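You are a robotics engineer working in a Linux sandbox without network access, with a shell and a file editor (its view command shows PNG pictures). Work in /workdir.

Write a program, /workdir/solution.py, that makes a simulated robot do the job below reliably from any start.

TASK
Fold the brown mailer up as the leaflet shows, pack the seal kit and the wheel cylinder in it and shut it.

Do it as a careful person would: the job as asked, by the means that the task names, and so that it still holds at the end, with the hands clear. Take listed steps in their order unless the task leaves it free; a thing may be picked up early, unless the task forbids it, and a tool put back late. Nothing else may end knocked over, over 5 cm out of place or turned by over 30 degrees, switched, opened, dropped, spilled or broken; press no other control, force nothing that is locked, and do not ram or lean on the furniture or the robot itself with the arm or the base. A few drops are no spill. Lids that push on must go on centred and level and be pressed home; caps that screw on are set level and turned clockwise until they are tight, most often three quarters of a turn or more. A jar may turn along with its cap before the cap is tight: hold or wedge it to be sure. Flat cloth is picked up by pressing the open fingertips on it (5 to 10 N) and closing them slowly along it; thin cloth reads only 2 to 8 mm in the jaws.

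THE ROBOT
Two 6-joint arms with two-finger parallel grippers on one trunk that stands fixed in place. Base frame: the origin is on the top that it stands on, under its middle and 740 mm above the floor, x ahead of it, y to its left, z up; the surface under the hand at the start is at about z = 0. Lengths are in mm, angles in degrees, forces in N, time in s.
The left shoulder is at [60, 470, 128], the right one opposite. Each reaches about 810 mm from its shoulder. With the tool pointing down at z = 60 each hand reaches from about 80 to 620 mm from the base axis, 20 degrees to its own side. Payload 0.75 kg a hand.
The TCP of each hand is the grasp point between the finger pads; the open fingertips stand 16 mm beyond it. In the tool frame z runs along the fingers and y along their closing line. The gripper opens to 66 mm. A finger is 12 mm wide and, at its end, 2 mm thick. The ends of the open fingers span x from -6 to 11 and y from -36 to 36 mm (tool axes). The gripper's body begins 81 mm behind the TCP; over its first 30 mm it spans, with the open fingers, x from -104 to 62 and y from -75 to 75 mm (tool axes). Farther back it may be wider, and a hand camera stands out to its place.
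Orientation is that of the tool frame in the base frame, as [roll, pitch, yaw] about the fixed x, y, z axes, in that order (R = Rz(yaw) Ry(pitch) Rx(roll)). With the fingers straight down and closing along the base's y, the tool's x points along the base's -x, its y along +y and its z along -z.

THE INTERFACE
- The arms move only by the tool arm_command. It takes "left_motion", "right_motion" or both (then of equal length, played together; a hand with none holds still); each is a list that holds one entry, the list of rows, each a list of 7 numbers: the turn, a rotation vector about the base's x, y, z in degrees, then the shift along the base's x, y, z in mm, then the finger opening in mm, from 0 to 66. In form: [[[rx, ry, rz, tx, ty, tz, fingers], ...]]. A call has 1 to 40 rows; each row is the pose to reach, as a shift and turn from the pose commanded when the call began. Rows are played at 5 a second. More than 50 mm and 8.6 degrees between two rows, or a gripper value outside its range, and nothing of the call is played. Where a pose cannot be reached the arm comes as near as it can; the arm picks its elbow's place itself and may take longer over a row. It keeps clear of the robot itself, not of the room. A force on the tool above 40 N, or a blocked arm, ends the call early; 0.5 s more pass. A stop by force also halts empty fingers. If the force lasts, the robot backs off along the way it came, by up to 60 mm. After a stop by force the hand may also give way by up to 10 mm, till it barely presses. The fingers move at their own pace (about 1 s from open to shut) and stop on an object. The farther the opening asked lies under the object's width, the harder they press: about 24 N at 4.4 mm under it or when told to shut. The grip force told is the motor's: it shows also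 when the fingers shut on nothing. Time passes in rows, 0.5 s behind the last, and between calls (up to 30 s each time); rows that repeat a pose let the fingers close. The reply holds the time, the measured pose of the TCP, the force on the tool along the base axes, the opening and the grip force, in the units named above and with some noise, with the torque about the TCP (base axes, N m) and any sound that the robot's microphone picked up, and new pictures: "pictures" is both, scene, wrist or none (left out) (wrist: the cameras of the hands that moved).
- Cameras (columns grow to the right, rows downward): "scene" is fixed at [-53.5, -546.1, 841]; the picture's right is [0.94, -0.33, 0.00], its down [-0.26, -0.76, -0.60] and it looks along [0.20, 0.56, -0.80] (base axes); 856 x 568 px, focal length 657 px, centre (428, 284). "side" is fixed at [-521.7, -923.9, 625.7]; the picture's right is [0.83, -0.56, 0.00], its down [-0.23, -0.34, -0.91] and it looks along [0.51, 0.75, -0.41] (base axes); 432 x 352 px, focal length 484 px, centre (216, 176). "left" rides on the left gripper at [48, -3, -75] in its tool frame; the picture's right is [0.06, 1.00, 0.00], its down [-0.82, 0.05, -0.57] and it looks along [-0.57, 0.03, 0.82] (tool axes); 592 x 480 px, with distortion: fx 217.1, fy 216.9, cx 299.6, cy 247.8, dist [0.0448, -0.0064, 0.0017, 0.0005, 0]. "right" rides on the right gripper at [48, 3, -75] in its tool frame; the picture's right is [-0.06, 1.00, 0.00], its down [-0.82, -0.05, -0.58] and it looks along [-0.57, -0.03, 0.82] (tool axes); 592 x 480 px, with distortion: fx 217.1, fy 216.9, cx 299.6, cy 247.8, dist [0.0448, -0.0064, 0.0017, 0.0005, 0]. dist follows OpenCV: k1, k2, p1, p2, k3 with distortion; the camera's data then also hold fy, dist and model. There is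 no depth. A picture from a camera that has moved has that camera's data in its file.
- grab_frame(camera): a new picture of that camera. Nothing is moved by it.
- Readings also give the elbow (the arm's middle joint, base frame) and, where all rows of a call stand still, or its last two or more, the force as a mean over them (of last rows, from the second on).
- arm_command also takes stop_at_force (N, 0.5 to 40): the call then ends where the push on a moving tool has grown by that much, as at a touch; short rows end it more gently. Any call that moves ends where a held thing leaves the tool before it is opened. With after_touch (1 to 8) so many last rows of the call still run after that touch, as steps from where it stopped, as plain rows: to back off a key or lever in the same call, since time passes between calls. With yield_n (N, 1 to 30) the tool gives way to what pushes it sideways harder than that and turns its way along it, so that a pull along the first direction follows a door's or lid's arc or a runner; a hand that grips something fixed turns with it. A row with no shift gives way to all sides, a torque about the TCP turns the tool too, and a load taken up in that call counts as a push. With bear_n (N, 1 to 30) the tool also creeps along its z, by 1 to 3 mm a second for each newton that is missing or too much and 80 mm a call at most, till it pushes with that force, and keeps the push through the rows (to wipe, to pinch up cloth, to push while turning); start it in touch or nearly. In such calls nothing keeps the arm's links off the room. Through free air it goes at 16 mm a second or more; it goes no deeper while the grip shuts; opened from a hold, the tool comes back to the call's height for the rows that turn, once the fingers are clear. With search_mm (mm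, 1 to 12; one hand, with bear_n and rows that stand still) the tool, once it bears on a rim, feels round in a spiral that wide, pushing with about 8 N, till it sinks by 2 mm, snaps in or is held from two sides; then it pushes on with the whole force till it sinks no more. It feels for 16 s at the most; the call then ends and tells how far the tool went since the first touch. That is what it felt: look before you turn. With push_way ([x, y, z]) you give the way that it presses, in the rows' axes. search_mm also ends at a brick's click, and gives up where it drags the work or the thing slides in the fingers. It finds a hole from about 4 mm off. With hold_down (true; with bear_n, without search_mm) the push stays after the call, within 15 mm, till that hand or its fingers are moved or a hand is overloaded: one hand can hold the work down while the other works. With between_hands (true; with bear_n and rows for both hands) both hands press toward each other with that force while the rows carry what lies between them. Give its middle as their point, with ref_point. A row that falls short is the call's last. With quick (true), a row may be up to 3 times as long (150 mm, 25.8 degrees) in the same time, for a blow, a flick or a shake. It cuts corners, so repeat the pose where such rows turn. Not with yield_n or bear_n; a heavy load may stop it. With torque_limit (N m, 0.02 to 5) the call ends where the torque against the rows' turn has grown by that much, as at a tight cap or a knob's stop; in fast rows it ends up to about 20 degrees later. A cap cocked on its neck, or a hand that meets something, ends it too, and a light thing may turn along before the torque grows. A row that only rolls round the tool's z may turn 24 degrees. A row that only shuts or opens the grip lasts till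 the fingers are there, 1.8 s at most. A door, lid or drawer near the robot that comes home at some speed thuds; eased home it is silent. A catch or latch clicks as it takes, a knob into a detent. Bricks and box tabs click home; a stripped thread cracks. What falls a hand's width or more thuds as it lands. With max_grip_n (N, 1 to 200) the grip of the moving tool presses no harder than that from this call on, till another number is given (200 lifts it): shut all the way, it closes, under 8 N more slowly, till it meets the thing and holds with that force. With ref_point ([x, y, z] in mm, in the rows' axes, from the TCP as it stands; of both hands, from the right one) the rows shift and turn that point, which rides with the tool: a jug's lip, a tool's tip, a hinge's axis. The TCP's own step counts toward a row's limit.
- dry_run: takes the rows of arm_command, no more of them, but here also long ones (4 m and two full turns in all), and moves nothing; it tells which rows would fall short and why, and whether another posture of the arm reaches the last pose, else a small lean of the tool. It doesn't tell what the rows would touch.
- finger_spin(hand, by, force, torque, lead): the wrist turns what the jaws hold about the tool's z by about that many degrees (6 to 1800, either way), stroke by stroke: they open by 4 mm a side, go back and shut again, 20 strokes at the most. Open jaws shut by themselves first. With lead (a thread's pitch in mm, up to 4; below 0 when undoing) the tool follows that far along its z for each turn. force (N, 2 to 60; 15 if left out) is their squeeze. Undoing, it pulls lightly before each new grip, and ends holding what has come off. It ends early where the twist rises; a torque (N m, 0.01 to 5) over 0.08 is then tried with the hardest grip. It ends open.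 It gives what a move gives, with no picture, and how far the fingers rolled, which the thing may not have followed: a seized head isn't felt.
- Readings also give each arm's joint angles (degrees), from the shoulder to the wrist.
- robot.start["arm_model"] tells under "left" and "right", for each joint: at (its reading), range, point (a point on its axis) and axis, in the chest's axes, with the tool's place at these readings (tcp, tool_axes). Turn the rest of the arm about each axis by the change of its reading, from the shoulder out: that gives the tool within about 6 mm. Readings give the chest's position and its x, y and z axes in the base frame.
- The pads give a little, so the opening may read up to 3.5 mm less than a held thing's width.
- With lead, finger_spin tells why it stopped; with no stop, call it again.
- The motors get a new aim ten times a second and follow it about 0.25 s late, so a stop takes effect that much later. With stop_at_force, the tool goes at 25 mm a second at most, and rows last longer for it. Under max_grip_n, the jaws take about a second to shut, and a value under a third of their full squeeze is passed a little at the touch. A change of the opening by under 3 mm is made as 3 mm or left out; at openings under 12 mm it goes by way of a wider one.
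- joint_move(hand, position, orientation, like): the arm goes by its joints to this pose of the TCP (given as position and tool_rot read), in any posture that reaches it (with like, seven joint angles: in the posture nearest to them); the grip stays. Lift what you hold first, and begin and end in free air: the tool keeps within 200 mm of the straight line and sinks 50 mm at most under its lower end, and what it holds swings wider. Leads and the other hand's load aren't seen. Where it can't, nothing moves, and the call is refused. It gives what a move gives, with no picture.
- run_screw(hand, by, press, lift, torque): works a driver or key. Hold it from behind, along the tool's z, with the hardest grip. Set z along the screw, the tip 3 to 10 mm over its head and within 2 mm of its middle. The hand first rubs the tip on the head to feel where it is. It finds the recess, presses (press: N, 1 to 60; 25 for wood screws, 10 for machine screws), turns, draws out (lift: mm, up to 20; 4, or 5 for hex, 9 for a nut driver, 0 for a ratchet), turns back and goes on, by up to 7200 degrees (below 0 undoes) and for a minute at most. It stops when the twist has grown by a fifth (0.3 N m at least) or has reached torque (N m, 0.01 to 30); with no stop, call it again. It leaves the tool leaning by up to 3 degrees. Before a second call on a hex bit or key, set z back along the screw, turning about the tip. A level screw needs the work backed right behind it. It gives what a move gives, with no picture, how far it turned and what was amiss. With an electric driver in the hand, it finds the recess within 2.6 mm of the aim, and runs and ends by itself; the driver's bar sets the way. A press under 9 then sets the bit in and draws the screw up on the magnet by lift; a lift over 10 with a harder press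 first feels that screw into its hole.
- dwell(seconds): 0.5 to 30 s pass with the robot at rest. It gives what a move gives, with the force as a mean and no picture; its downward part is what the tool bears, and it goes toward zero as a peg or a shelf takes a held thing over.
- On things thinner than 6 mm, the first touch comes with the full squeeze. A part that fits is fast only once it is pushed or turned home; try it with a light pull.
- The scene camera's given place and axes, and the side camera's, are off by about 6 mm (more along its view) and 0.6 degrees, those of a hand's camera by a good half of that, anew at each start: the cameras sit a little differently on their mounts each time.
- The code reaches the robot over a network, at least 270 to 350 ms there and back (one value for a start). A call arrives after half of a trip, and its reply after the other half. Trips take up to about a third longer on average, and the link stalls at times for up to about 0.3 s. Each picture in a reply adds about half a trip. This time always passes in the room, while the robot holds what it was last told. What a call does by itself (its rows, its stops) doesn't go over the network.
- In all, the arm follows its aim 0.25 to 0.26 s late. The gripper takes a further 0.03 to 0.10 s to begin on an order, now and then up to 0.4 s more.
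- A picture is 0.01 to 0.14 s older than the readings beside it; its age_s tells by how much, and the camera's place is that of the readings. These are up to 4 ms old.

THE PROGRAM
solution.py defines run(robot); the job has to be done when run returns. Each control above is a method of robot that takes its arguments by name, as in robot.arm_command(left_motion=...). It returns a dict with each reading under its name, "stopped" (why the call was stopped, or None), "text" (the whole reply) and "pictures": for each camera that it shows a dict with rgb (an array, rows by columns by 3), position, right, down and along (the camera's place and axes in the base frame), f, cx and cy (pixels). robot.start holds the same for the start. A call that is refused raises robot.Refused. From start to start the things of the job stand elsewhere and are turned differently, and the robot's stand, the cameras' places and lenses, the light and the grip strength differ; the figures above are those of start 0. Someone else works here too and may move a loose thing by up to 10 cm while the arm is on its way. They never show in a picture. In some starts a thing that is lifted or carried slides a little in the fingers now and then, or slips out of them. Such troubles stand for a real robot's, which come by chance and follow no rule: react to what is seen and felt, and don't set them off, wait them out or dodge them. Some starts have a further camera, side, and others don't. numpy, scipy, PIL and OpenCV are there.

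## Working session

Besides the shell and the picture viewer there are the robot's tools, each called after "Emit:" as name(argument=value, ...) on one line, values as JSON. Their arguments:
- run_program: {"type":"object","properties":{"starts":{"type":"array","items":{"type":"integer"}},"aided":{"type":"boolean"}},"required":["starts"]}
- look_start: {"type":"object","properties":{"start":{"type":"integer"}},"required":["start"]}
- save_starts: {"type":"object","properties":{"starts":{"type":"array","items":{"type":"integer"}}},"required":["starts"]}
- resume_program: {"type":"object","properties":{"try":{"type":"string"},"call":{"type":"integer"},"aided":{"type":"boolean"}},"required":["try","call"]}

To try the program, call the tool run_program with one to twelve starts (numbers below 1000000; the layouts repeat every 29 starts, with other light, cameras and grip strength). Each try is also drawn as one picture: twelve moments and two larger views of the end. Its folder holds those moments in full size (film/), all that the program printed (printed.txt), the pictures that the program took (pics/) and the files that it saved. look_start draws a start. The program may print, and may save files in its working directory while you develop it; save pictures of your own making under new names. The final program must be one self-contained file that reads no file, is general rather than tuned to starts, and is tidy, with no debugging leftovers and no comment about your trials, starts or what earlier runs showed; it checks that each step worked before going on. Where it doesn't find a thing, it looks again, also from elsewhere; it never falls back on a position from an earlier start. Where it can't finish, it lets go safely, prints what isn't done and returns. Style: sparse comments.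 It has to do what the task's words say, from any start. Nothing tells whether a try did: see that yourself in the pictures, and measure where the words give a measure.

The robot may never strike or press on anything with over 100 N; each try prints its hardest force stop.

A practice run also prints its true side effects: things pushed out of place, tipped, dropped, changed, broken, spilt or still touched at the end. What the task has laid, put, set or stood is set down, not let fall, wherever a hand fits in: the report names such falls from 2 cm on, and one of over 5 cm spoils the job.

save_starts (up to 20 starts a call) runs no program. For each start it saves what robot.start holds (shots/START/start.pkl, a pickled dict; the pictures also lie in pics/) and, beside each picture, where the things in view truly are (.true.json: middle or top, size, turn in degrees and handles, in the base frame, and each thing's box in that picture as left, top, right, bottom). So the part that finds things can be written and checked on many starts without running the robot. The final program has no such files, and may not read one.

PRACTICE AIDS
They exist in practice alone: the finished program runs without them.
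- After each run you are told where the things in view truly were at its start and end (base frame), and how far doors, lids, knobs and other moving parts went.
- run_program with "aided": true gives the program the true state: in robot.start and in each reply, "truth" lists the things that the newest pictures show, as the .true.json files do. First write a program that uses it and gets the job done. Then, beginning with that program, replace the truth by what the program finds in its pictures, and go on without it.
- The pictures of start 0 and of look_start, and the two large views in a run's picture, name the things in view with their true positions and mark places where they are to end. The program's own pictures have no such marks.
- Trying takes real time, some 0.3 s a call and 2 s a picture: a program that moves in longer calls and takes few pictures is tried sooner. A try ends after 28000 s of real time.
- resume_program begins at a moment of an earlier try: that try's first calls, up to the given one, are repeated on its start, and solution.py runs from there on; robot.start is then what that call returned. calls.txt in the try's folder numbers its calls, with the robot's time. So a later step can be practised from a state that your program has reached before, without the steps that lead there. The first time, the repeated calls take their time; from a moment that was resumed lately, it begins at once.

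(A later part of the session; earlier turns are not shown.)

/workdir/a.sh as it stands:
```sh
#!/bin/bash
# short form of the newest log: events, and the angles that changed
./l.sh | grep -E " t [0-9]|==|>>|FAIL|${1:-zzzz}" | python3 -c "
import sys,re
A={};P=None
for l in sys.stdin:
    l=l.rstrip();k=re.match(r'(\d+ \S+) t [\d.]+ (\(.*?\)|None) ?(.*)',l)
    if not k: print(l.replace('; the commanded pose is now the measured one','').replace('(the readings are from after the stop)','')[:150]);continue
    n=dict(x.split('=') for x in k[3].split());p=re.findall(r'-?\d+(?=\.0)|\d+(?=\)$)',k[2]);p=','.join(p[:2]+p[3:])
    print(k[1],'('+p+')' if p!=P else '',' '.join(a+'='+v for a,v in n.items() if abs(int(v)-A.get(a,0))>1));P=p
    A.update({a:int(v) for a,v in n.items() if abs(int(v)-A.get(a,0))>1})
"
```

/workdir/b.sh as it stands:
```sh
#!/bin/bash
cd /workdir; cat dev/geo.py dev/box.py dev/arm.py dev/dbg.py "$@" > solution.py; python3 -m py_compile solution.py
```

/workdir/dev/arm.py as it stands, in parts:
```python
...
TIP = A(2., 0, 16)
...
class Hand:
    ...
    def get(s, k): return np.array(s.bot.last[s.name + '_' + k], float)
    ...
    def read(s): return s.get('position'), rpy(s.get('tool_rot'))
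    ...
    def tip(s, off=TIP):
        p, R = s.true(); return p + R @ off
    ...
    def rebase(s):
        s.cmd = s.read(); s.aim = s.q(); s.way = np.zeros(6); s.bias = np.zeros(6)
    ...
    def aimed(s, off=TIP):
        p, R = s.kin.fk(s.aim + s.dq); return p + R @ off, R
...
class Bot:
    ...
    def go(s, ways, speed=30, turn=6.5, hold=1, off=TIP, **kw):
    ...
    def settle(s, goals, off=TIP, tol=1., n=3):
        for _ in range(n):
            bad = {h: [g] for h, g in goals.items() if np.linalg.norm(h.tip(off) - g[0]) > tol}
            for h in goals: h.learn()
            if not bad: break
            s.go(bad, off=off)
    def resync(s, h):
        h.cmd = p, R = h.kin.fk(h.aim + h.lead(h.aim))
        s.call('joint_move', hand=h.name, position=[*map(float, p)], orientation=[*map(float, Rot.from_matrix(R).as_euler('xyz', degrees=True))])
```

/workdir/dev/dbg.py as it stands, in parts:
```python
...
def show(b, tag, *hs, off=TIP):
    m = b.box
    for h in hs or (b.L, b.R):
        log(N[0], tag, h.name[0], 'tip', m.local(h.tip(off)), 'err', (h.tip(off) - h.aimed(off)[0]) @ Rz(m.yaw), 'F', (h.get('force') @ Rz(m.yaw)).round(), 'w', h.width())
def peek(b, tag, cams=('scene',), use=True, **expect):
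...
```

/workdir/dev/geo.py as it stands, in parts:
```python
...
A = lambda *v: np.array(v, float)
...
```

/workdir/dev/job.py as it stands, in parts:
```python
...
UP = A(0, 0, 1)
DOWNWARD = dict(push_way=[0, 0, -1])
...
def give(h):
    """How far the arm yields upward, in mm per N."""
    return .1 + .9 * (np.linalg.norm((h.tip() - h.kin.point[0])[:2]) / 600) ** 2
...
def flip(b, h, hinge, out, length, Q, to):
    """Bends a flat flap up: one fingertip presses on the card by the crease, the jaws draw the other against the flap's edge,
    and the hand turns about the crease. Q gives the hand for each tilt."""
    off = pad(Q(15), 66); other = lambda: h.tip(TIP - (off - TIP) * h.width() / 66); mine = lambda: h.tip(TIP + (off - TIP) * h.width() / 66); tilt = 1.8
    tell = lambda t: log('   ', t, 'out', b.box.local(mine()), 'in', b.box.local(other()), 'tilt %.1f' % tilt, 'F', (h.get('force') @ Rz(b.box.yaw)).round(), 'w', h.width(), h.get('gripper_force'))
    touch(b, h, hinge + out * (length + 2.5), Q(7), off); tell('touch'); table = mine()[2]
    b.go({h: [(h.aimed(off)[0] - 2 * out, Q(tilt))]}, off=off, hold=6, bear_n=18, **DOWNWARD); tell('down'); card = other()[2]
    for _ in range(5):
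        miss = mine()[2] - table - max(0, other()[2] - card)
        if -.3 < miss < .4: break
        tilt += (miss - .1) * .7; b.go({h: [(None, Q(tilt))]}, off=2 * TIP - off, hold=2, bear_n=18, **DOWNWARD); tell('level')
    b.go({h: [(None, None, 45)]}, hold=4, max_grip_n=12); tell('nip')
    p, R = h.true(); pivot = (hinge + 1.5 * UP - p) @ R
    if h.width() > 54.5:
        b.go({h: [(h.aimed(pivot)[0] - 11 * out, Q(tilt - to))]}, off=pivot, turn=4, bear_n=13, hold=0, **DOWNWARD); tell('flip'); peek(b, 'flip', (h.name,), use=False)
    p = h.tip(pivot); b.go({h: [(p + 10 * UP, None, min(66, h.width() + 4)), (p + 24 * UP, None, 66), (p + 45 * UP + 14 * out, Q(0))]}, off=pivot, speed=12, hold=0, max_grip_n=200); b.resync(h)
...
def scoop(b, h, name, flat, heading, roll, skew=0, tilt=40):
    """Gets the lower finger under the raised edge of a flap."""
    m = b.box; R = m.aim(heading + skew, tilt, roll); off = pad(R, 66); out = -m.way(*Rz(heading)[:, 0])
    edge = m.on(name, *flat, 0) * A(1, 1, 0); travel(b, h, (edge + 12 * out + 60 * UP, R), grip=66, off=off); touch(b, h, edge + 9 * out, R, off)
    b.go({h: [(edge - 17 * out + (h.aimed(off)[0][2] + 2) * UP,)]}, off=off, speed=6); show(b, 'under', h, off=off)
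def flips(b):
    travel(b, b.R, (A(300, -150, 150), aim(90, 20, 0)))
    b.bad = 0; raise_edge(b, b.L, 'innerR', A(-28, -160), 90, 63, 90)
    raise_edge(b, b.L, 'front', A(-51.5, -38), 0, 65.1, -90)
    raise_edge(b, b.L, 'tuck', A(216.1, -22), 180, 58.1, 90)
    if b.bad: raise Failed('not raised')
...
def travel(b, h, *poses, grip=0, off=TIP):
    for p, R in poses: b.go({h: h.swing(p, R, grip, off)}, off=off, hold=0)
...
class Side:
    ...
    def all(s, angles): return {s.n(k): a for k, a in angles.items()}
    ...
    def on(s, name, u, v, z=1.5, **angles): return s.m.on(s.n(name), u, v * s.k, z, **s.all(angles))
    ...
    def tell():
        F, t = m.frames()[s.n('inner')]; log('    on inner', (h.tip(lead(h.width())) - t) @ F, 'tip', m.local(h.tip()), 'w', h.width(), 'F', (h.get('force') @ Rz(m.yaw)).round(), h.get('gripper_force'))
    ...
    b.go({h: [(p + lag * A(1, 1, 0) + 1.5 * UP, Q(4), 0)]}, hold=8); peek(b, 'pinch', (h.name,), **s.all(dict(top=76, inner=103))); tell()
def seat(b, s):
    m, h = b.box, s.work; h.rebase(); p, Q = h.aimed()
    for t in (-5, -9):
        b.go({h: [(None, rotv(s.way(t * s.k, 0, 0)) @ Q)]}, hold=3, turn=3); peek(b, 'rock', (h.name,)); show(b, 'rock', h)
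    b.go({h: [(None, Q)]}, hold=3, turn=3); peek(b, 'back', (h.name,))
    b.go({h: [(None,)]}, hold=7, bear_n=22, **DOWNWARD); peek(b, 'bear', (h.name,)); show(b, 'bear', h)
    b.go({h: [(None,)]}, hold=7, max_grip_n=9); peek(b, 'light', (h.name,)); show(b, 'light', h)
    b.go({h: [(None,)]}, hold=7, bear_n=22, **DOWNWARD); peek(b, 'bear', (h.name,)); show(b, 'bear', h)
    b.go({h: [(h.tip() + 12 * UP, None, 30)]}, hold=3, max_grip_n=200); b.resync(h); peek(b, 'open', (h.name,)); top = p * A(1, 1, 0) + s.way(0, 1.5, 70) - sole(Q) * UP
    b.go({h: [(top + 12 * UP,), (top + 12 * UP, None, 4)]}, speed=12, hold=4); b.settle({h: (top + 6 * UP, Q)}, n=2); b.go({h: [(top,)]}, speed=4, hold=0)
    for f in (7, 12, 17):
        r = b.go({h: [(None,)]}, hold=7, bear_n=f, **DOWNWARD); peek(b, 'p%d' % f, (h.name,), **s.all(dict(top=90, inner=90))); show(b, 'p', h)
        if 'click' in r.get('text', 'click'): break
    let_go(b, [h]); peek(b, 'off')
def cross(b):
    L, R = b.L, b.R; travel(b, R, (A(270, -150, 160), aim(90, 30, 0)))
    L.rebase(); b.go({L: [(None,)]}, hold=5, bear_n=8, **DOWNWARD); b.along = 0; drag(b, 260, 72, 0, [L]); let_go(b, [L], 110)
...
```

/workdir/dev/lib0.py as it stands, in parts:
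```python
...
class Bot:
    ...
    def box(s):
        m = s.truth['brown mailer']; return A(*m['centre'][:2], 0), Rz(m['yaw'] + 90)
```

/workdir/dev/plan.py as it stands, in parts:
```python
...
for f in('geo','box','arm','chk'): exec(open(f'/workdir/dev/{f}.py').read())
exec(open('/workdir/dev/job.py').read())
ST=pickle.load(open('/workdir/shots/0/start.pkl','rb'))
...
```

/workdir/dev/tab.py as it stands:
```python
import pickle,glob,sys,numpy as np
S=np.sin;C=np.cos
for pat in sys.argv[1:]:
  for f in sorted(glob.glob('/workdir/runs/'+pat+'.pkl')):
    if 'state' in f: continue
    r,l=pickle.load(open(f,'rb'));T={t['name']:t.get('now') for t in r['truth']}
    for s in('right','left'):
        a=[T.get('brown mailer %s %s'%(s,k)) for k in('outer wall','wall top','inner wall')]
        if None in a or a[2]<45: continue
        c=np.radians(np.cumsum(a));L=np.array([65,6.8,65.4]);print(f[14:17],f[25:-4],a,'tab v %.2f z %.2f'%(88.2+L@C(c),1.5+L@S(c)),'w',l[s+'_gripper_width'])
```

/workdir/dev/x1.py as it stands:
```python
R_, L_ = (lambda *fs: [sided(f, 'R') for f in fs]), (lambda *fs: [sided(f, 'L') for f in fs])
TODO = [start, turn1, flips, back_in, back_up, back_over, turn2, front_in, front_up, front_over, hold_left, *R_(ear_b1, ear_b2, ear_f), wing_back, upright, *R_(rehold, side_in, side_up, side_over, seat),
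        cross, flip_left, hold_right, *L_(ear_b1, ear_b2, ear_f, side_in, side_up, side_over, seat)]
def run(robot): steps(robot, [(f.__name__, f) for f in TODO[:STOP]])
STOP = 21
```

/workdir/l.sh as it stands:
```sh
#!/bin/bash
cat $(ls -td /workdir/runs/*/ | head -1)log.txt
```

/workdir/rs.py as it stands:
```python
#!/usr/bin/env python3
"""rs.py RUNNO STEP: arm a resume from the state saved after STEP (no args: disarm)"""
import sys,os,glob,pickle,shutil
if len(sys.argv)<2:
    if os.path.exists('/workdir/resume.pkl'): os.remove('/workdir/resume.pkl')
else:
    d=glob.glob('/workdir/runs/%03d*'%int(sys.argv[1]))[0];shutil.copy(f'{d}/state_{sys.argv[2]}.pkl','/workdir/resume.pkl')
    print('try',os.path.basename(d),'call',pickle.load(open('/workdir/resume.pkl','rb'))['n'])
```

```bash
cd /workdir; ./a.sh tip; python3 dev/tab.py '068*/*'
```

```text
== seatR
296 rock (306,145,-1,5) front=90 back=91 fearL=-32 bearL=-35 outerL=5 fearR=90 bearR=90 wingR=-3 outerR=90 topR=71 innerR=109
296 rock r tip [ -8.6 -83.6  38.8] err [ 1.9  1.2 14.1] F [ -8. -32.  -6.] w 8.9
298 rock (306,145,0,6) topR=75 innerR=105
298 rock r tip [ -7.7 -83.4  40.6] err [ 2.8  1.4 16. ] F [ -8. -35.  -7.] w 8.4
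300 back (305,148,0,2) topR=69 innerR=111
302 bear (308,154,0,2) topR=72 innerR=108
302 bear r tip [-10.3 -85.4  23.8] err [ 4.7  7.2 -0.8] F [ 2. 11. 16.] w 9.2
304 light (308,154,0,1) 
304 light r tip [ -9.9 -84.8  23.7] err [ 5.1  7.8 -0.9] F [-1. -1.  9.] w 9.7
305 >> heard: click
306 bear (309,156,0,1) topR=83 innerR=97
306 bear r tip [ -8.4 -83.9  15. ] err [ 7.5 10.7 -9.6] F [ -3. -10.  18.] w 11.1
307 >> stopped in row 2 (right hand): the force on the tool passed its limit at 40 N 
FAILED stop
310 failed (307,155,-3,0) lid=-6
068 296_rock_right [89.9, 71.1, 109.0] tab v 81.88 z 3.31 w 8.9
068 298_rock_right [90.0, 74.8, 105.4] tab v 81.87 z 2.88 w 8.4
068 300_back_right [90.0, 69.2, 110.8] tab v 81.84 z 3.51 w 9.2
068 302_bear_right [89.9, 72.3, 107.8] tab v 81.84 z 3.18 w 9.2
068 304_light_right [89.9, 73.1, 107.1] tab v 81.92 z 3.09 w 9.7
068 306_bear_right [89.6, 82.8, 97.0] tab v 81.23 z 2.00 w 11.1
068 308_failed_scene [89.6, 82.8, 96.5] tab v 80.66 z 2.01 w 25.9
068 309_failed_left [89.6, 82.8, 96.5] tab v 80.66 z 2.01 w 25.9
068 310_failed_right [89.6, 82.8, 96.5] tab v 80.66 z 2.01 w 25.9
```

```bash
cd /workdir
python3 - <<'E'
s=open('/workdir/dev/job.py').read()
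i=s.index('def seat');j=s.index('def cross')
s=s[:i]+'''def seat(b, s):
    """Slides down the shut wall with a light grip, which drags its tab into the slot."""
    h = s.work; h.rebase()
    for grip, force in ((10, 22), (12, 26)):
        b.go({h: [(None,)]}, hold=4, max_grip_n=grip); r = b.go({h: [(None,)]}, hold=8, bear_n=force, **DOWNWARD); peek(b, 'bear', (h.name,), **s.all(dict(top=90, inner=90))); show(b, 'bear', h)
        if 'click' in r.get('text', 'click'): break
    p = h.aimed()[0]; b.go({h: [(p + 15 * UP,), (None, None, 34)]}, speed=8, hold=3); b.go({h: [(p + 95 * UP,)]}, speed=15, hold=0, max_grip_n=200); b.resync(h); peek(b, 'off')
'''+s[j:]
open('/workdir/dev/job.py','w').write(s)
E
sed -i 's/STOP = 21/STOP = 99/' dev/x1.py; ./b.sh dev/job.py dev/x1.py; ./rs.py 67 side_overR; OWN=1 ./mock.py 0 | cut -c1-200 | grep -v ' $'
```

```text
try 067_start0 call 294
bear rbox:-3(finger/outerR)
bear rbox:-3(finger/outerR)
held rway:9(rail/tuck)
ready lbox:6(cam/innerL)
ready lwp:7(/)
over hh:17(rail/cam) lwp:10(/)
free hh:16(rail/cam)
ready lway:10(tip/innerL)
ear lbox:-10(finger/front)
push lway:7(tip/innerL) lbox:1(finger/innerL)
roll100 hh:24(finger/cam)
roll120 hh:20(rail/cam)
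roll135 hh:19(rail/cam)
roll148 hh:20(rail/cam)
roll158 hh:19(rail/cam) lbox:1(finger/front)
pinch hh:24(rail/cam) lbox:-6(finger/innerL)
bear hh:23(rail/cam) lbox:-4(finger/innerL)
bear lbox:-4(finger/innerL)
off hh:24(rail/cam)
mock ok
left [  11.  -33.  108.  -55.   17. -151.] [ 67.  21. 165. 137.  84. 116.] maxstep [ 7.  8.  5. 20.  6. 17.]
right [  46.  -10.   41.  -14.   53. -104.] [ 74.  43. 115.  26.  86. 137.] maxstep [2. 6. 8. 3. 3. 6.]
```

Emit:
resume_program(try="067_start0", call=294, aided=true)

```text
start 0: the program ran to its end; ended at 541 s after 26 calls; force stops 1, the hardest at 40 N; side effects: none; picture: runs/069_start0/film.png
truly, at the start (base frame, mm): brown mailer middle [159.0, 145.0, 2.0], turned -79.0 degrees; seal kit middle [77.0, -302.0, 20.0], turned 164.0 degrees; brown mailer inside top [163.0, 146.0, 3.0], turned -79.0 degrees; wheel cylinder middle [104.0, -210.0, 25.0], turned 164.0 degrees; brown mailer right lid wing middle [341.0, 77.0, 2.0], turned to 0.0 degrees (shut 90.0, open 0.0); brown mailer right back ear middle [260.0, 55.0, 2.0], turned to 0.0 degrees (shut 90.0, open 0.0); brown mailer lid middle [322.0, 176.0, 2.0], turned to -0.0 degrees (shut 90.0, open 0.0); brown mailer tuck flap middle [399.0, 191.0, 2.0], turned to -0.0 degrees (shut 90.0, open 0.0); brown mailer back wall middle [241.0, 161.0, 2.0], turned to -0.0 degrees (shut 90.0, open 0.0); blue shorts middle [345.0, -374.0, 33.0], its own corners (two of the hem, then the upper outer ends) [[337.0, -426.0, 1.0], [454.0, -421.0, 1.0], [468.0, -313.0, 3.0], [319.0, -286.0, 3.0]], the middle of its top edge [424.0, -358.0, 1.0], 18% lying open; box leaflet middle [577.0, 127.0, 133.0], turned -96.0 degrees; brown mailer right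 outer wall middle [182.0, 26.0, 2.0], turned to -0.0 degrees (shut 90.0, open 0.0); brown mailer right wall top middle [188.0, -9.0, 2.0], turned to -0.0 degrees (shut 90.0, open 0.0); brown mailer right inner wall middle [195.0, -43.0, 2.0], turned to -0.0 degrees (shut 90.0, open 0.0); brown mailer left lid wing middle [303.0, 275.0, 2.0], turned to 0.0 degrees (shut 90.0, open 0.0); brown mailer left back ear middle [220.0, 266.0, 2.0], turned to 0.0 degrees (shut 90.0, open 0.0)
truly, at the end (base frame, mm): brown mailer middle [265.0, 69.0, 2.0], turned -89.0 degrees; seal kit middle [77.0, -302.0, 20.0], turned 164.0 degrees; brown mailer inside top [269.0, 70.0, 3.0], turned -89.0 degrees; wheel cylinder middle [104.0, -210.0, 25.0], turned 164.0 degrees; brown mailer left inner wall middle [263.0, 261.0, 2.0], turned to 0.2 degrees (shut 90.0, open 0.0); brown mailer left wall top middle [263.0, 226.0, 2.0], turned to -0.2 degrees (shut 90.0, open 0.0); brown mailer left outer wall middle [264.0, 190.0, 2.0], turned to 0.0 degrees (shut 90.0, open 0.0); brown mailer left front ear middle [200.0, 173.0, 33.0], turned to -31.6 degrees (shut 90.0, open 0.0); brown mailer right lid wing middle [325.0, -31.0, 116.0], turned to -2.5 degrees (shut 90.0, open 0.0); brown mailer left lid wing middle [322.0, 171.0, 116.0], turned to 0.1 degrees (shut 90.0, open 0.0); brown mailer right wall top middle [265.0, -16.0, 67.0], turned to 81.8 degrees (shut 90.0, open 0.0); brown mailer right outer wall middle [265.0, -19.0, 34.0], turned to 89.6 degrees (shut 90.0, open 0.0); brown mailer front wall middle [213.0, 69.0, 34.0], turned to 90.0 degrees (shut 90.0, open 0.0); brown mailer back wall middle [316.0, 70.0, 34.0], turned to 90.0 degrees (shut 90.0, open 0.0); brown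 mailer lid middle [323.0, 70.0, 116.0], turned to -7.7 degrees (shut 90.0, open 0.0); brown mailer tuck flap middle [326.0, 70.0, 194.0], turned to 15.1 degrees (shut 90.0, open 0.0)
truly, parts that move: brown mailer right lid wing turns from 90 (shut) to 0 (open) degrees: 0 at the start, -2.6 to 0 on the way, -2.5 at the end; brown mailer right back ear turns from 90 (shut) to 0 (open) degrees: 0 at the start, 0 to 0 on the way, 0 at the end; brown mailer lid turns from 90 (shut) to 0 (open) degrees: -0 at the start, -7.7 to -0 on the way, -7.7 at the end; brown mailer tuck flap turns from 90 (shut) to 0 (open) degrees: -0 at the start, -0 to 15.1 on the way, 15.1 at the end; brown mailer back wall turns from 90 (shut) to 0 (open) degrees: -0 at the start, -0 to 90.6 on the way, 90 at the end; brown mailer right outer wall turns from 90 (shut) to 0 (open) degrees: -0 at the start, -0 to 90 on the way, 89.6 at the end; brown mailer right wall top turns from 90 (shut) to 0 (open) degrees: -0 at the start, -0 to 81.8 on the way, 81.8 at the end; brown mailer right inner wall turns from 90 (shut) to 0 (open) degrees: -0 at the start, -0 to 110 on the way, 97.5 at the end
```

```bash
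cd /workdir; ./a.sh "bear . tip|nip"
```

```text
== seatR
296 >> heard: click
297 bear (309,154,0,0) front=90 back=91 lid=-6 fearL=-32 bearL=-35 wingR=-3 outerR=90 topR=82 innerR=98
297 bear r tip [ -9.3 -84.1  17.2] err [ 6.4  8.6 -7.6] F [ 3. 11. 16.] w 10.8
301 off (307,152,-1,0) tuck=15
== cross
305 moved (272,71,0,0) lid=-8
307 moved (265,69,1,0) 
== flip_left
312 before (265,70,1,0) fearR=90
317 >> stopped in row 6 (left hand): the force on the tool passed its limit at 40 N 
FAILED stop
320 failed (265,69,1,0) 
```

```bash
cd /workdir; python3 - <<'E'
s=open('/workdir/dev/job.py').read()
s=s.replace("    b.go({h: [(h.aimed(off)[0] - 2 * out, Q(tilt))]}, off=off, hold=6, bear_n=18, **DOWNWARD); tell('down')","    p = h.aimed(off)[0] + 5.5 * UP; b.go({h: [(p,), (p - 2 * out, Q(tilt))]}, off=off, hold=0); b.go({h: [(None,)]}, hold=7, bear_n=17, **DOWNWARD); tell('down')")
open('/workdir/dev/job.py','w').write(s)
E
./b.sh dev/job.py dev/x1.py; ./rs.py 69 cross
```

```text
try 069_start0 call 309
```

Emit:
resume_program(try="069_start0", call=309, aided=true)

```text
start 0: the program ran to its end; ended at 542 s after 12 calls; force stops 1, the hardest at 40 N; side effects: parcel left inner is still touched; picture: runs/070_start0/film.png
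truly, at the start (base frame, mm): brown mailer middle [159.0, 145.0, 2.0], turned -79.0 degrees; seal kit middle [77.0, -302.0, 20.0], turned 164.0 degrees; brown mailer inside top [163.0, 146.0, 3.0], turned -79.0 degrees; wheel cylinder middle [104.0, -210.0, 25.0], turned 164.0 degrees; brown mailer right lid wing middle [341.0, 77.0, 2.0], turned to 0.0 degrees (shut 90.0, open 0.0); brown mailer right back ear middle [260.0, 55.0, 2.0], turned to 0.0 degrees (shut 90.0, open 0.0); brown mailer lid middle [322.0, 176.0, 2.0], turned to -0.0 degrees (shut 90.0, open 0.0); brown mailer tuck flap middle [399.0, 191.0, 2.0], turned to -0.0 degrees (shut 90.0, open 0.0); brown mailer back wall middle [241.0, 161.0, 2.0], turned to -0.0 degrees (shut 90.0, open 0.0); blue shorts middle [345.0, -374.0, 33.0], its own corners (two of the hem, then the upper outer ends) [[337.0, -426.0, 1.0], [454.0, -421.0, 1.0], [468.0, -313.0, 3.0], [319.0, -286.0, 3.0]], the middle of its top edge [424.0, -358.0, 1.0], 18% lying open; box leaflet middle [577.0, 127.0, 133.0], turned -96.0 degrees; brown mailer right outer wall middle [182.0, 26.0, 2.0], turned to -0.0 degrees (shut 90.0, open 0.0); brown mailer right wall top middle [188.0, -9.0, 2.0], turned to -0.0 degrees (shut 90.0, open 0.0); brown mailer right inner wall middle [195.0, -43.0, 2.0], turned to -0.0 degrees (shut 90.0, open 0.0); brown mailer left lid wing middle [303.0, 275.0, 2.0], turned to 0.0 degrees (shut 90.0, open 0.0); brown mailer left back ear middle [220.0, 266.0, 2.0], turned to 0.0 degrees (shut 90.0, open 0.0)
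truly, at the end (base frame, mm): brown mailer middle [267.0, 66.0, 2.0], turned -89.0 degrees; seal kit middle [77.0, -302.0, 20.0], turned 164.0 degrees; brown mailer inside top [271.0, 66.0, 3.0], turned -89.0 degrees; wheel cylinder middle [104.0, -210.0, 25.0], turned 164.0 degrees; brown mailer left inner wall middle [265.0, 258.0, 2.0], turned to -0.8 degrees (shut 90.0, open 0.0); brown mailer left wall top middle [265.0, 223.0, 2.0], turned to -0.6 degrees (shut 90.0, open 0.0); brown mailer left outer wall middle [266.0, 187.0, 2.0], turned to 0.7 degrees (shut 90.0, open 0.0); brown mailer left front ear middle [202.0, 170.0, 33.0], turned to -31.6 degrees (shut 90.0, open 0.0); brown mailer left back ear middle [330.0, 171.0, 33.0], turned to -34.9 degrees (shut 90.0, open 0.0); brown mailer right lid wing middle [327.0, -34.0, 116.0], turned to -2.5 degrees (shut 90.0, open 0.0); brown mailer left lid wing middle [324.0, 168.0, 116.0], turned to 0.1 degrees (shut 90.0, open 0.0); brown mailer right wall top middle [268.0, -19.0, 67.0], turned to 81.8 degrees (shut 90.0, open 0.0); brown mailer right outer wall middle [268.0, -22.0, 34.0], turned to 89.6 degrees (shut 90.0, open 0.0); brown mailer front wall middle [215.0, 66.0, 34.0], turned to 90.0 degrees (shut 90.0, open 0.0); brown mailer back wall middle [318.0, 67.0, 34.0], turned to 90.0 degrees (shut 90.0, open 0.0); brown mailer lid middle [325.0, 67.0, 116.0], turned to -7.7 degrees (shut 90.0, open 0.0)
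truly, parts that move: brown mailer right lid wing turns from 90 (shut) to 0 (open) degrees: 0 at the start, -2.6 to 0 on the way, -2.5 at the end; brown mailer right back ear turns from 90 (shut) to 0 (open) degrees: 0 at the start, 0 to 0 on the way, 0 at the end; brown mailer lid turns from 90 (shut) to 0 (open) degrees: -0 at the start, -7.7 to -0 on the way, -7.7 at the end; brown mailer tuck flap turns from 90 (shut) to 0 (open) degrees: -0 at the start, -0 to 15.1 on the way, 15.1 at the end; brown mailer back wall turns from 90 (shut) to 0 (open) degrees: -0 at the start, -0 to 90.6 on the way, 90 at the end; brown mailer right outer wall turns from 90 (shut) to 0 (open) degrees: -0 at the start, -0 to 90 on the way, 89.6 at the end; brown mailer right wall top turns from 90 (shut) to 0 (open) degrees: -0 at the start, -0 to 81.8 on the way, 81.8 at the end; brown mailer right inner wall turns from 90 (shut) to 0 (open) degrees: -0 at the start, -0 to 110 on the way, 97.5 at the end
```

```bash
cd /workdir; ./a.sh "bear . tip|nip|down out|level|flip out"
```

```text
== flip_left
312 before (265,70,1,0) front=90 fearL=-32 bearL=-35 fearR=90 wingR=-2 outerR=90 topR=82 innerR=98
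318 >> stopped in row 4 (left hand): the force on the tool passed its limit at 40 N 
FAILED stop
321 failed (267,66,1,0) back=90 lid=-8
```

```bash
cd /workdir; ./l.sh | cut -c1-220; for r in 069 070; do python3 - $r <<'E'
import pickle,glob,sys
for f in sorted(glob.glob('/workdir/runs/%s*/*failed_left.pkl'%sys.argv[1])+glob.glob('/workdir/runs/%s*/*before*.pkl'%sys.argv[1])):
    r,l=pickle.load(open(f,'rb'));print(f[-20:],l['left_position'],l['left_force'],l['left_torque'],l['left_joint angles'])
E
done; grep -h -A3 "touch l" runs/061_start0/log.txt runs/055_start0/log.txt| cut -c1-150 | head -24
```

```text
== flip_left
312 before t 529.8 ([265.0, 70.0, 2.0], 1.0, 0) front=90 fearL=-32 bearL=-35 fearR=90 wingR=-2 outerR=90 topR=82 innerR=98
  touch l z 0.4 give 0.30 pen 3.9 F [-1.3  4.  25.3]
    touch out [-10.  225.    0.6] in [-10.2 159.6   8.4] tilt 1.8 F [-1.  4. 25.] w 65.9 0.1
318 >> stopped in row 4 (left hand): the force on the tool passed its limit at 40 N (the readings are from after the stop); the commanded pose is now the measured one
FAILED stop
321 failed t 539.9 ([267.0, 66.0, 2.0], 1.0, 0) front=90 back=90 lid=-8 fearL=-32 bearL=-35 fearR=90 wingR=-2 outerR=90 topR=82 innerR=98
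/312_before_left.pkl [247.1, 273.1, 78.8] [9.7, -6.8, -0.9] [0.15, 0.31, 0.05] [41.3, -10.6, 0.0, 132.3, 8.5, 55.1, -138.3]
/319_failed_left.pkl [249.0, 266.1, 18.3] [-2.1, 0.6, 1.2] [-0.05, -0.33, 0.02] [44.7, 0.1, 0.0, 134.4, 4.9, 44.5, -132.9]
/312_before_left.pkl [247.6, 272.8, 78.1] [9.5, -7.1, -0.9] [0.16, 0.36, 0.05] [41.4, -10.5, 0.0, 132.3, 8.4, 55.0, -138.2]
/320_failed_left.pkl [251.8, 261.5, 21.2] [-3.5, 1.6, 2.6] [0.12, -0.39, 0.01] [45.0, 0.0, 0.0, 133.8, 4.8, 44.4, -133.0]
  touch l z 3.0 give 0.47 pen 6.5 F [-5.9  4.8 19.1]
135 under l tip [-107.6  -41.7    4.5] err [-8.2 -3.7  4.7] F [-9. -9.  2.] w 65.9
== front_up
    lack [-0.8 -0.3 -0.2] lag [7.1 2.1 0.2] F [-6.  1. -7.] other [-1. -1. 21.]
```

```bash
cd /workdir
python3 - <<'E'
s=open('/workdir/dev/job.py').read()
s=s.replace("    p = h.aimed(off)[0] + 5.5 * UP; b.go({h: [(p,), (p - 2 * out, Q(tilt))]}, off=off, hold=0); b.go({h: [(None,)]}, hold=7, bear_n=17, **DOWNWARD); tell('down')",
"    force = float(np.interp(give(h), (.3, .6), (12, 17))); p = h.aimed(off)[0] + 2 * UP; b.go({h: [(p, Q(7)), (p - 2 * out, Q(tilt))]}, off=off, hold=0); tell('set'); b.go({h: [(None,)]}, hold=6, bear_n=force, **DOWNWARD); tell('down')")
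s=s.replace("off=2 * TIP - off, hold=2, bear_n=18,","off=2 * TIP - off, hold=2, bear_n=force,").replace("hold=4, max_grip_n=12); tell('nip')","hold=4, max_grip_n=force * .7); tell('nip')").replace("turn=4, bear_n=13,","turn=4, bear_n=force * .75,")
open('/workdir/dev/job.py','w').write(s)
E
./b.sh dev/job.py dev/x1.py
```

```text
(no output)
```

Emit:
resume_program(try="069_start0", call=309, aided=true)

```text
start 0: the program ran to its end; ended at 663 s after 83 calls; force stops 1, the hardest at 47 N; side effects: parcel is still touched; picture: runs/071_start0/film.png
truly, at the start (base frame, mm): brown mailer middle [159.0, 145.0, 2.0], turned -79.0 degrees; seal kit middle [77.0, -302.0, 20.0], turned 164.0 degrees; brown mailer inside top [163.0, 146.0, 3.0], turned -79.0 degrees; wheel cylinder middle [104.0, -210.0, 25.0], turned 164.0 degrees; brown mailer right lid wing middle [341.0, 77.0, 2.0], turned to 0.0 degrees (shut 90.0, open 0.0); brown mailer right back ear middle [260.0, 55.0, 2.0], turned to 0.0 degrees (shut 90.0, open 0.0); brown mailer lid middle [322.0, 176.0, 2.0], turned to -0.0 degrees (shut 90.0, open 0.0); brown mailer tuck flap middle [399.0, 191.0, 2.0], turned to -0.0 degrees (shut 90.0, open 0.0); brown mailer back wall middle [241.0, 161.0, 2.0], turned to -0.0 degrees (shut 90.0, open 0.0); blue shorts middle [345.0, -374.0, 33.0], its own corners (two of the hem, then the upper outer ends) [[337.0, -426.0, 1.0], [454.0, -421.0, 1.0], [468.0, -313.0, 3.0], [319.0, -286.0, 3.0]], the middle of its top edge [424.0, -358.0, 1.0], 18% lying open; box leaflet middle [577.0, 127.0, 133.0], turned -96.0 degrees; brown mailer right outer wall middle [182.0, 26.0, 2.0], turned to -0.0 degrees (shut 90.0, open 0.0);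 brown mailer right wall top middle [188.0, -9.0, 2.0], turned to -0.0 degrees (shut 90.0, open 0.0); brown mailer right inner wall middle [195.0, -43.0, 2.0], turned to -0.0 degrees (shut 90.0, open 0.0); brown mailer left lid wing middle [303.0, 275.0, 2.0], turned to 0.0 degrees (shut 90.0, open 0.0); brown mailer left back ear middle [220.0, 266.0, 2.0], turned to 0.0 degrees (shut 90.0, open 0.0)
truly, at the end (base frame, mm): brown mailer middle [268.0, 62.0, 2.0], turned -91.0 degrees; seal kit middle [77.0, -302.0, 20.0], turned 164.0 degrees; brown mailer inside top [272.0, 62.0, 3.0], turned -91.0 degrees; wheel cylinder middle [104.0, -210.0, 25.0], turned 164.0 degrees; brown mailer left inner wall middle [270.0, 253.0, 9.0], turned to 12.9 degrees (shut 90.0, open 0.0); brown mailer right front ear middle [238.0, -23.0, 33.0], turned to 89.4 degrees (shut 90.0, open 0.0); brown mailer front wall middle [216.0, 62.0, 34.0], turned to 88.6 degrees (shut 90.0, open 0.0); brown mailer right inner wall middle [268.0, -20.0, 36.0], turned to 97.5 degrees (shut 90.0, open 0.0); brown mailer right outer wall middle [268.0, -27.0, 34.0], turned to 89.6 degrees (shut 90.0, open 0.0); brown mailer left wall top middle [270.0, 219.0, 2.0], turned to 0.6 degrees (shut 90.0, open 0.0); brown mailer right wall top middle [268.0, -24.0, 67.0], turned to 81.8 degrees (shut 90.0, open 0.0); brown mailer right back ear middle [297.0, -24.0, 33.0], turned to 89.5 degrees (shut 90.0, open 0.0); brown mailer left outer wall middle [269.0, 183.0, 2.0], turned to 0.0 degrees (shut 90.0, open 0.0); brown mailer back wall middle [320.0, 61.0, 34.0], turned to 89.4 degrees (shut 90.0, open 0.0); brown mailer left front ear middle [239.0, 149.0, 33.0], turned to 83.6 degrees (shut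 90.0, open 0.0); brown mailer left back ear middle [298.0, 147.0, 33.0], turned to 88.5 degrees (shut 90.0, open 0.0)
truly, parts that move: brown mailer right lid wing turns from 90 (shut) to 0 (open) degrees: 0 at the start, -2.5 to 0 on the way, -2.4 at the end; brown mailer right back ear turns from 90 (shut) to 0 (open) degrees: 0 at the start, 0 to 89.5 on the way, 89.5 at the end; brown mailer lid turns from 90 (shut) to 0 (open) degrees: -0 at the start, -7.7 to -0 on the way, -7.7 at the end; brown mailer tuck flap turns from 90 (shut) to 0 (open) degrees: -0 at the start, -0 to 15.1 on the way, 15 at the end; brown mailer back wall turns from 90 (shut) to 0 (open) degrees: -0 at the start, -0 to 90 on the way, 89.4 at the end; brown mailer right outer wall turns from 90 (shut) to 0 (open) degrees: -0 at the start, -0 to 89.6 on the way, 89.6 at the end; brown mailer right wall top turns from 90 (shut) to 0 (open) degrees: -0 at the start, -0 to 81.8 on the way, 81.8 at the end; brown mailer right inner wall turns from 90 (shut) to 0 (open) degrees: -0 at the start, -0 to 97.5 on the way, 97.5 at the end
```

```bash
cd /workdir; ./a.sh "bear . tip|nip|set out|down out|level|flip out"
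```

```text
== flip_left
312 before (265,70,1,0) front=90 fearL=-32 bearL=-35 fearR=90 wingR=-2 outerR=90 topR=82 innerR=98
    set out [ -8.7 223.3   0.9] in [ -7.9 157.5   3.2] tilt 1.8 F [-9. 12. 11.] w 65.9 0.1
    down out [ -8.4 223.1   0.9] in [ -7.8 157.2   3. ] tilt 1.8 F [-9. 12. 16.] w 65.9 0.0
    nip out [ -6.9 219.    0.9] in [ -6.7 159.6   3. ] tilt 1.8 F [-0.  5. 19.] w 59.4 7.1
    flip out [ -4.9 199.1  40.6] in [ -3.7 149.8   7.9] tilt 1.8 F [-5. 17. 20.] w 59.1 6.8
321 flip (265,57,0,0) back=90 lid=-8 tuck=15 innerL=35
324 let (265,56,0,0) innerL=13
== hold_right
331 held (268,60,-1,0) 
== ear_b1L
335 ready  
344 ear (268,60,0,0) bearL=84
346 free (268,60,-1,0) bearL=42
== ear_b2L
350 ready (268,61,-1,0) 
360 over  bearL=167
362 free  bearL=88
== ear_fL
366 ready  
381 ear  front=86 fearL=157
383 free  front=88 fearL=84
== side_inL
389 >> stopped in row 3 (left hand): the force on the tool passed its limit at 47 N 
FAILED stop
392 failed (268,62,-1,0) bearR=90
```

```bash
cd /workdir
python3 - <<'E'
s=open('/workdir/dev/job.py').read()
i=s.index("    edge = m.on(name, *flat, 0) * A(1, 1, 0)");j=s.index('def flips')
s=s[:i]+'''    edge = m.on(name, *flat, 0) * A(1, 1, .3) + 1.5 * UP; travel(b, h, (edge + 12 * out + 60 * UP, R), grip=66, off=off)
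    b.go({h: [(edge + 12 * out + 12 * UP,)]}, off=off, speed=14); b.settle({h: (edge + 10 * out + 5 * UP, R)}, off=off, n=1, tol=0); b.settle({h: (edge + 6 * out, R)}, off=off, n=2); show(b, 'low', h, off=off)
    b.go({h: [(edge - 17 * out,)]}, off=off, speed=6); show(b, 'under', h, off=off)
'''+s[j:]
open('/workdir/dev/job.py','w').write(s)
E
./b.sh dev/job.py dev/x1.py; ./rs.py 71 ear_fL
```

```text
try 071_start0 call 383
```

Emit:
resume_program(try="071_start0", call=383, aided=true)

```text
start 0: the program ran to its end; ended at 712 s after 38 calls; force stops 0; side effects: parcel is still touched; picture: runs/072_start0/film.png
truly, at the start (base frame, mm): brown mailer middle [159.0, 145.0, 2.0], turned -79.0 degrees; seal kit middle [77.0, -302.0, 20.0], turned 164.0 degrees; brown mailer inside top [163.0, 146.0, 3.0], turned -79.0 degrees; wheel cylinder middle [104.0, -210.0, 25.0], turned 164.0 degrees; brown mailer right lid wing middle [341.0, 77.0, 2.0], turned to 0.0 degrees (shut 90.0, open 0.0); brown mailer right back ear middle [260.0, 55.0, 2.0], turned to 0.0 degrees (shut 90.0, open 0.0); brown mailer lid middle [322.0, 176.0, 2.0], turned to -0.0 degrees (shut 90.0, open 0.0); brown mailer tuck flap middle [399.0, 191.0, 2.0], turned to -0.0 degrees (shut 90.0, open 0.0); brown mailer back wall middle [241.0, 161.0, 2.0], turned to -0.0 degrees (shut 90.0, open 0.0); blue shorts middle [345.0, -374.0, 33.0], its own corners (two of the hem, then the upper outer ends) [[337.0, -426.0, 1.0], [454.0, -421.0, 1.0], [468.0, -313.0, 3.0], [319.0, -286.0, 3.0]], the middle of its top edge [424.0, -358.0, 1.0], 18% lying open; box leaflet middle [577.0, 127.0, 133.0], turned -96.0 degrees; brown mailer right outer wall middle [182.0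, 26.0, 2.0], turned to -0.0 degrees (shut 90.0, open 0.0); brown mailer right wall top middle [188.0, -9.0, 2.0], turned to -0.0 degrees (shut 90.0, open 0.0); brown mailer right inner wall middle [195.0, -43.0, 2.0], turned to -0.0 degrees (shut 90.0, open 0.0); brown mailer left lid wing middle [303.0, 275.0, 2.0], turned to 0.0 degrees (shut 90.0, open 0.0); brown mailer left back ear middle [220.0, 266.0, 2.0], turned to 0.0 degrees (shut 90.0, open 0.0)
truly, at the end (base frame, mm): brown mailer middle [268.0, 63.0, 2.0], turned -90.0 degrees; seal kit middle [77.0, -302.0, 20.0], turned 164.0 degrees; brown mailer inside top [272.0, 63.0, 3.0], turned -90.0 degrees; wheel cylinder middle [104.0, -210.0, 25.0], turned 164.0 degrees; brown mailer right front ear middle [238.0, -22.0, 33.0], turned to 89.4 degrees (shut 90.0, open 0.0); brown mailer left wall top middle [268.0, 148.0, 67.0], turned to 82.4 degrees (shut 90.0, open 0.0); brown mailer front wall middle [216.0, 63.0, 34.0], turned to 89.2 degrees (shut 90.0, open 0.0); brown mailer right inner wall middle [268.0, -19.0, 36.0], turned to 97.1 degrees (shut 90.0, open 0.0); brown mailer right outer wall middle [268.0, -26.0, 34.0], turned to 89.6 degrees (shut 90.0, open 0.0); brown mailer left lid wing middle [327.0, 164.0, 116.0], turned to 0.1 degrees (shut 90.0, open 0.0); brown mailer right wall top middle [268.0, -22.0, 67.0], turned to 82.2 degrees (shut 90.0, open 0.0); brown mailer left inner wall middle [268.0, 144.0, 36.0], turned to 96.9 degrees (shut 90.0, open 0.0); brown mailer left outer wall middle [268.0, 151.0, 34.0], turned to 89.6 degrees (shut 90.0, open 0.0); brown mailer left front ear middle [238.0, 148.0, 33.0], turned to 89.4 degrees (shut 90.0, open 0.0); brown mailer lid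 middle [327.0, 63.0, 116.0], turned to -7.7 degrees (shut 90.0, open 0.0); brown mailer back wall middle [320.0, 63.0, 34.0], turned to 89.4 degrees (shut 90.0, open 0.0)
truly, parts that move: brown mailer right lid wing turns from 90 (shut) to 0 (open) degrees: 0 at the start, -2.5 to 0 on the way, -2.4 at the end; brown mailer right back ear turns from 90 (shut) to 0 (open) degrees: 0 at the start, 0 to 89.5 on the way, 89.5 at the end; brown mailer lid turns from 90 (shut) to 0 (open) degrees: -0 at the start, -7.7 to -0 on the way, -7.7 at the end; brown mailer tuck flap turns from 90 (shut) to 0 (open) degrees: -0 at the start, -0 to 15.1 on the way, 15.1 at the end; brown mailer back wall turns from 90 (shut) to 0 (open) degrees: -0 at the start, -0 to 90 on the way, 89.4 at the end; brown mailer right outer wall turns from 90 (shut) to 0 (open) degrees: -0 at the start, -0 to 89.6 on the way, 89.6 at the end; brown mailer right wall top turns from 90 (shut) to 0 (open) degrees: -0 at the start, -0 to 82.2 on the way, 82.2 at the end; brown mailer right inner wall turns from 90 (shut) to 0 (open) degrees: -0 at the start, -0 to 97.5 on the way, 97.1 at the end
```

```bash
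cd /workdir; ./a.sh "tip"
```

```text
== side_inL
388 low l tip [ -4.2 227.8   7.1] err [1.8 0.2 1.2] F [10. -3. -6.] w 65.6
389 under l tip [ -4.7 205.8   6.7] err [1.3 1.2 0.7] F [-9.  6.  2.] w 65.6
== side_upL
391 up (268,62,-1,0) front=89 lid=-8 fearL=88 outerL=73 topL=8 innerL=25 fearR=89 bearR=90 outerR=90 topR=82 innerR=98
393 free  back=89 fearL=84 outerL=34 innerL=15
== side_overL
398 push  fearL=88 bearL=88 outerL=76 innerL=26
400 roll50  fearL=90 bearL=90 outerL=90 topL=12 innerL=29
    on inner [-11.5 205.   -1.6] tip [-10.1  91.2 103.9] w 65.3 F [-5. 12.  1.] 0.1
402 roll75  topL=34 innerL=36
    on inner [-11.6 208.3  -1.8] tip [-9.9 71.3 84.8] w 65.3 F [-2.  5.  5.] 0.2
404 roll100  topL=61
    on inner [ -9.7 211.6  -2.4] tip [-7.9 62.2 60.9] w 65.6 F [1. 2. 8.] 0.0
406 roll120  topL=85
    on inner [-10.8 211.8  -2.9] tip [-9.3 62.2 39.4] w 55.4 F [-2.  1.  6.] 0.3
408 roll135 (269,62,-1,0) topL=98 innerL=38
    on inner [-10.6 210.9  -3.3] tip [-9.5 66.9 29.3] w 47.8 F [-2.  3.  3.] 0.6
410 roll148  innerL=51
    on inner [ -9.2 209.3  -3.2] tip [-8.6 72.1 22.6] w 39.4 F [-5.  7.  3.] 0.2
412 roll158  innerL=60
    on inner [ -9.9 210.5  -3.1] tip [-9.5 74.9 18.3] w 31.6 F [-3.  9.  2.] 0.9
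414 pinch (268,63,0,0) topL=71 innerL=109
    on inner [ -8.  208.2  -2.7] tip [-7.8 82.1 20.2] w 8.9 F [  6. -12.  -3.] 24.2
== seatL
416 >> heard: click
417 bear (269,62,-1,0) topL=82 innerL=98
417 bear l tip [-4.8 82.   4.2] err [  5.5  -1.  -16. ] F [-3.  8. 20.] w 9.7
421 off (268,63,0,0) 
```

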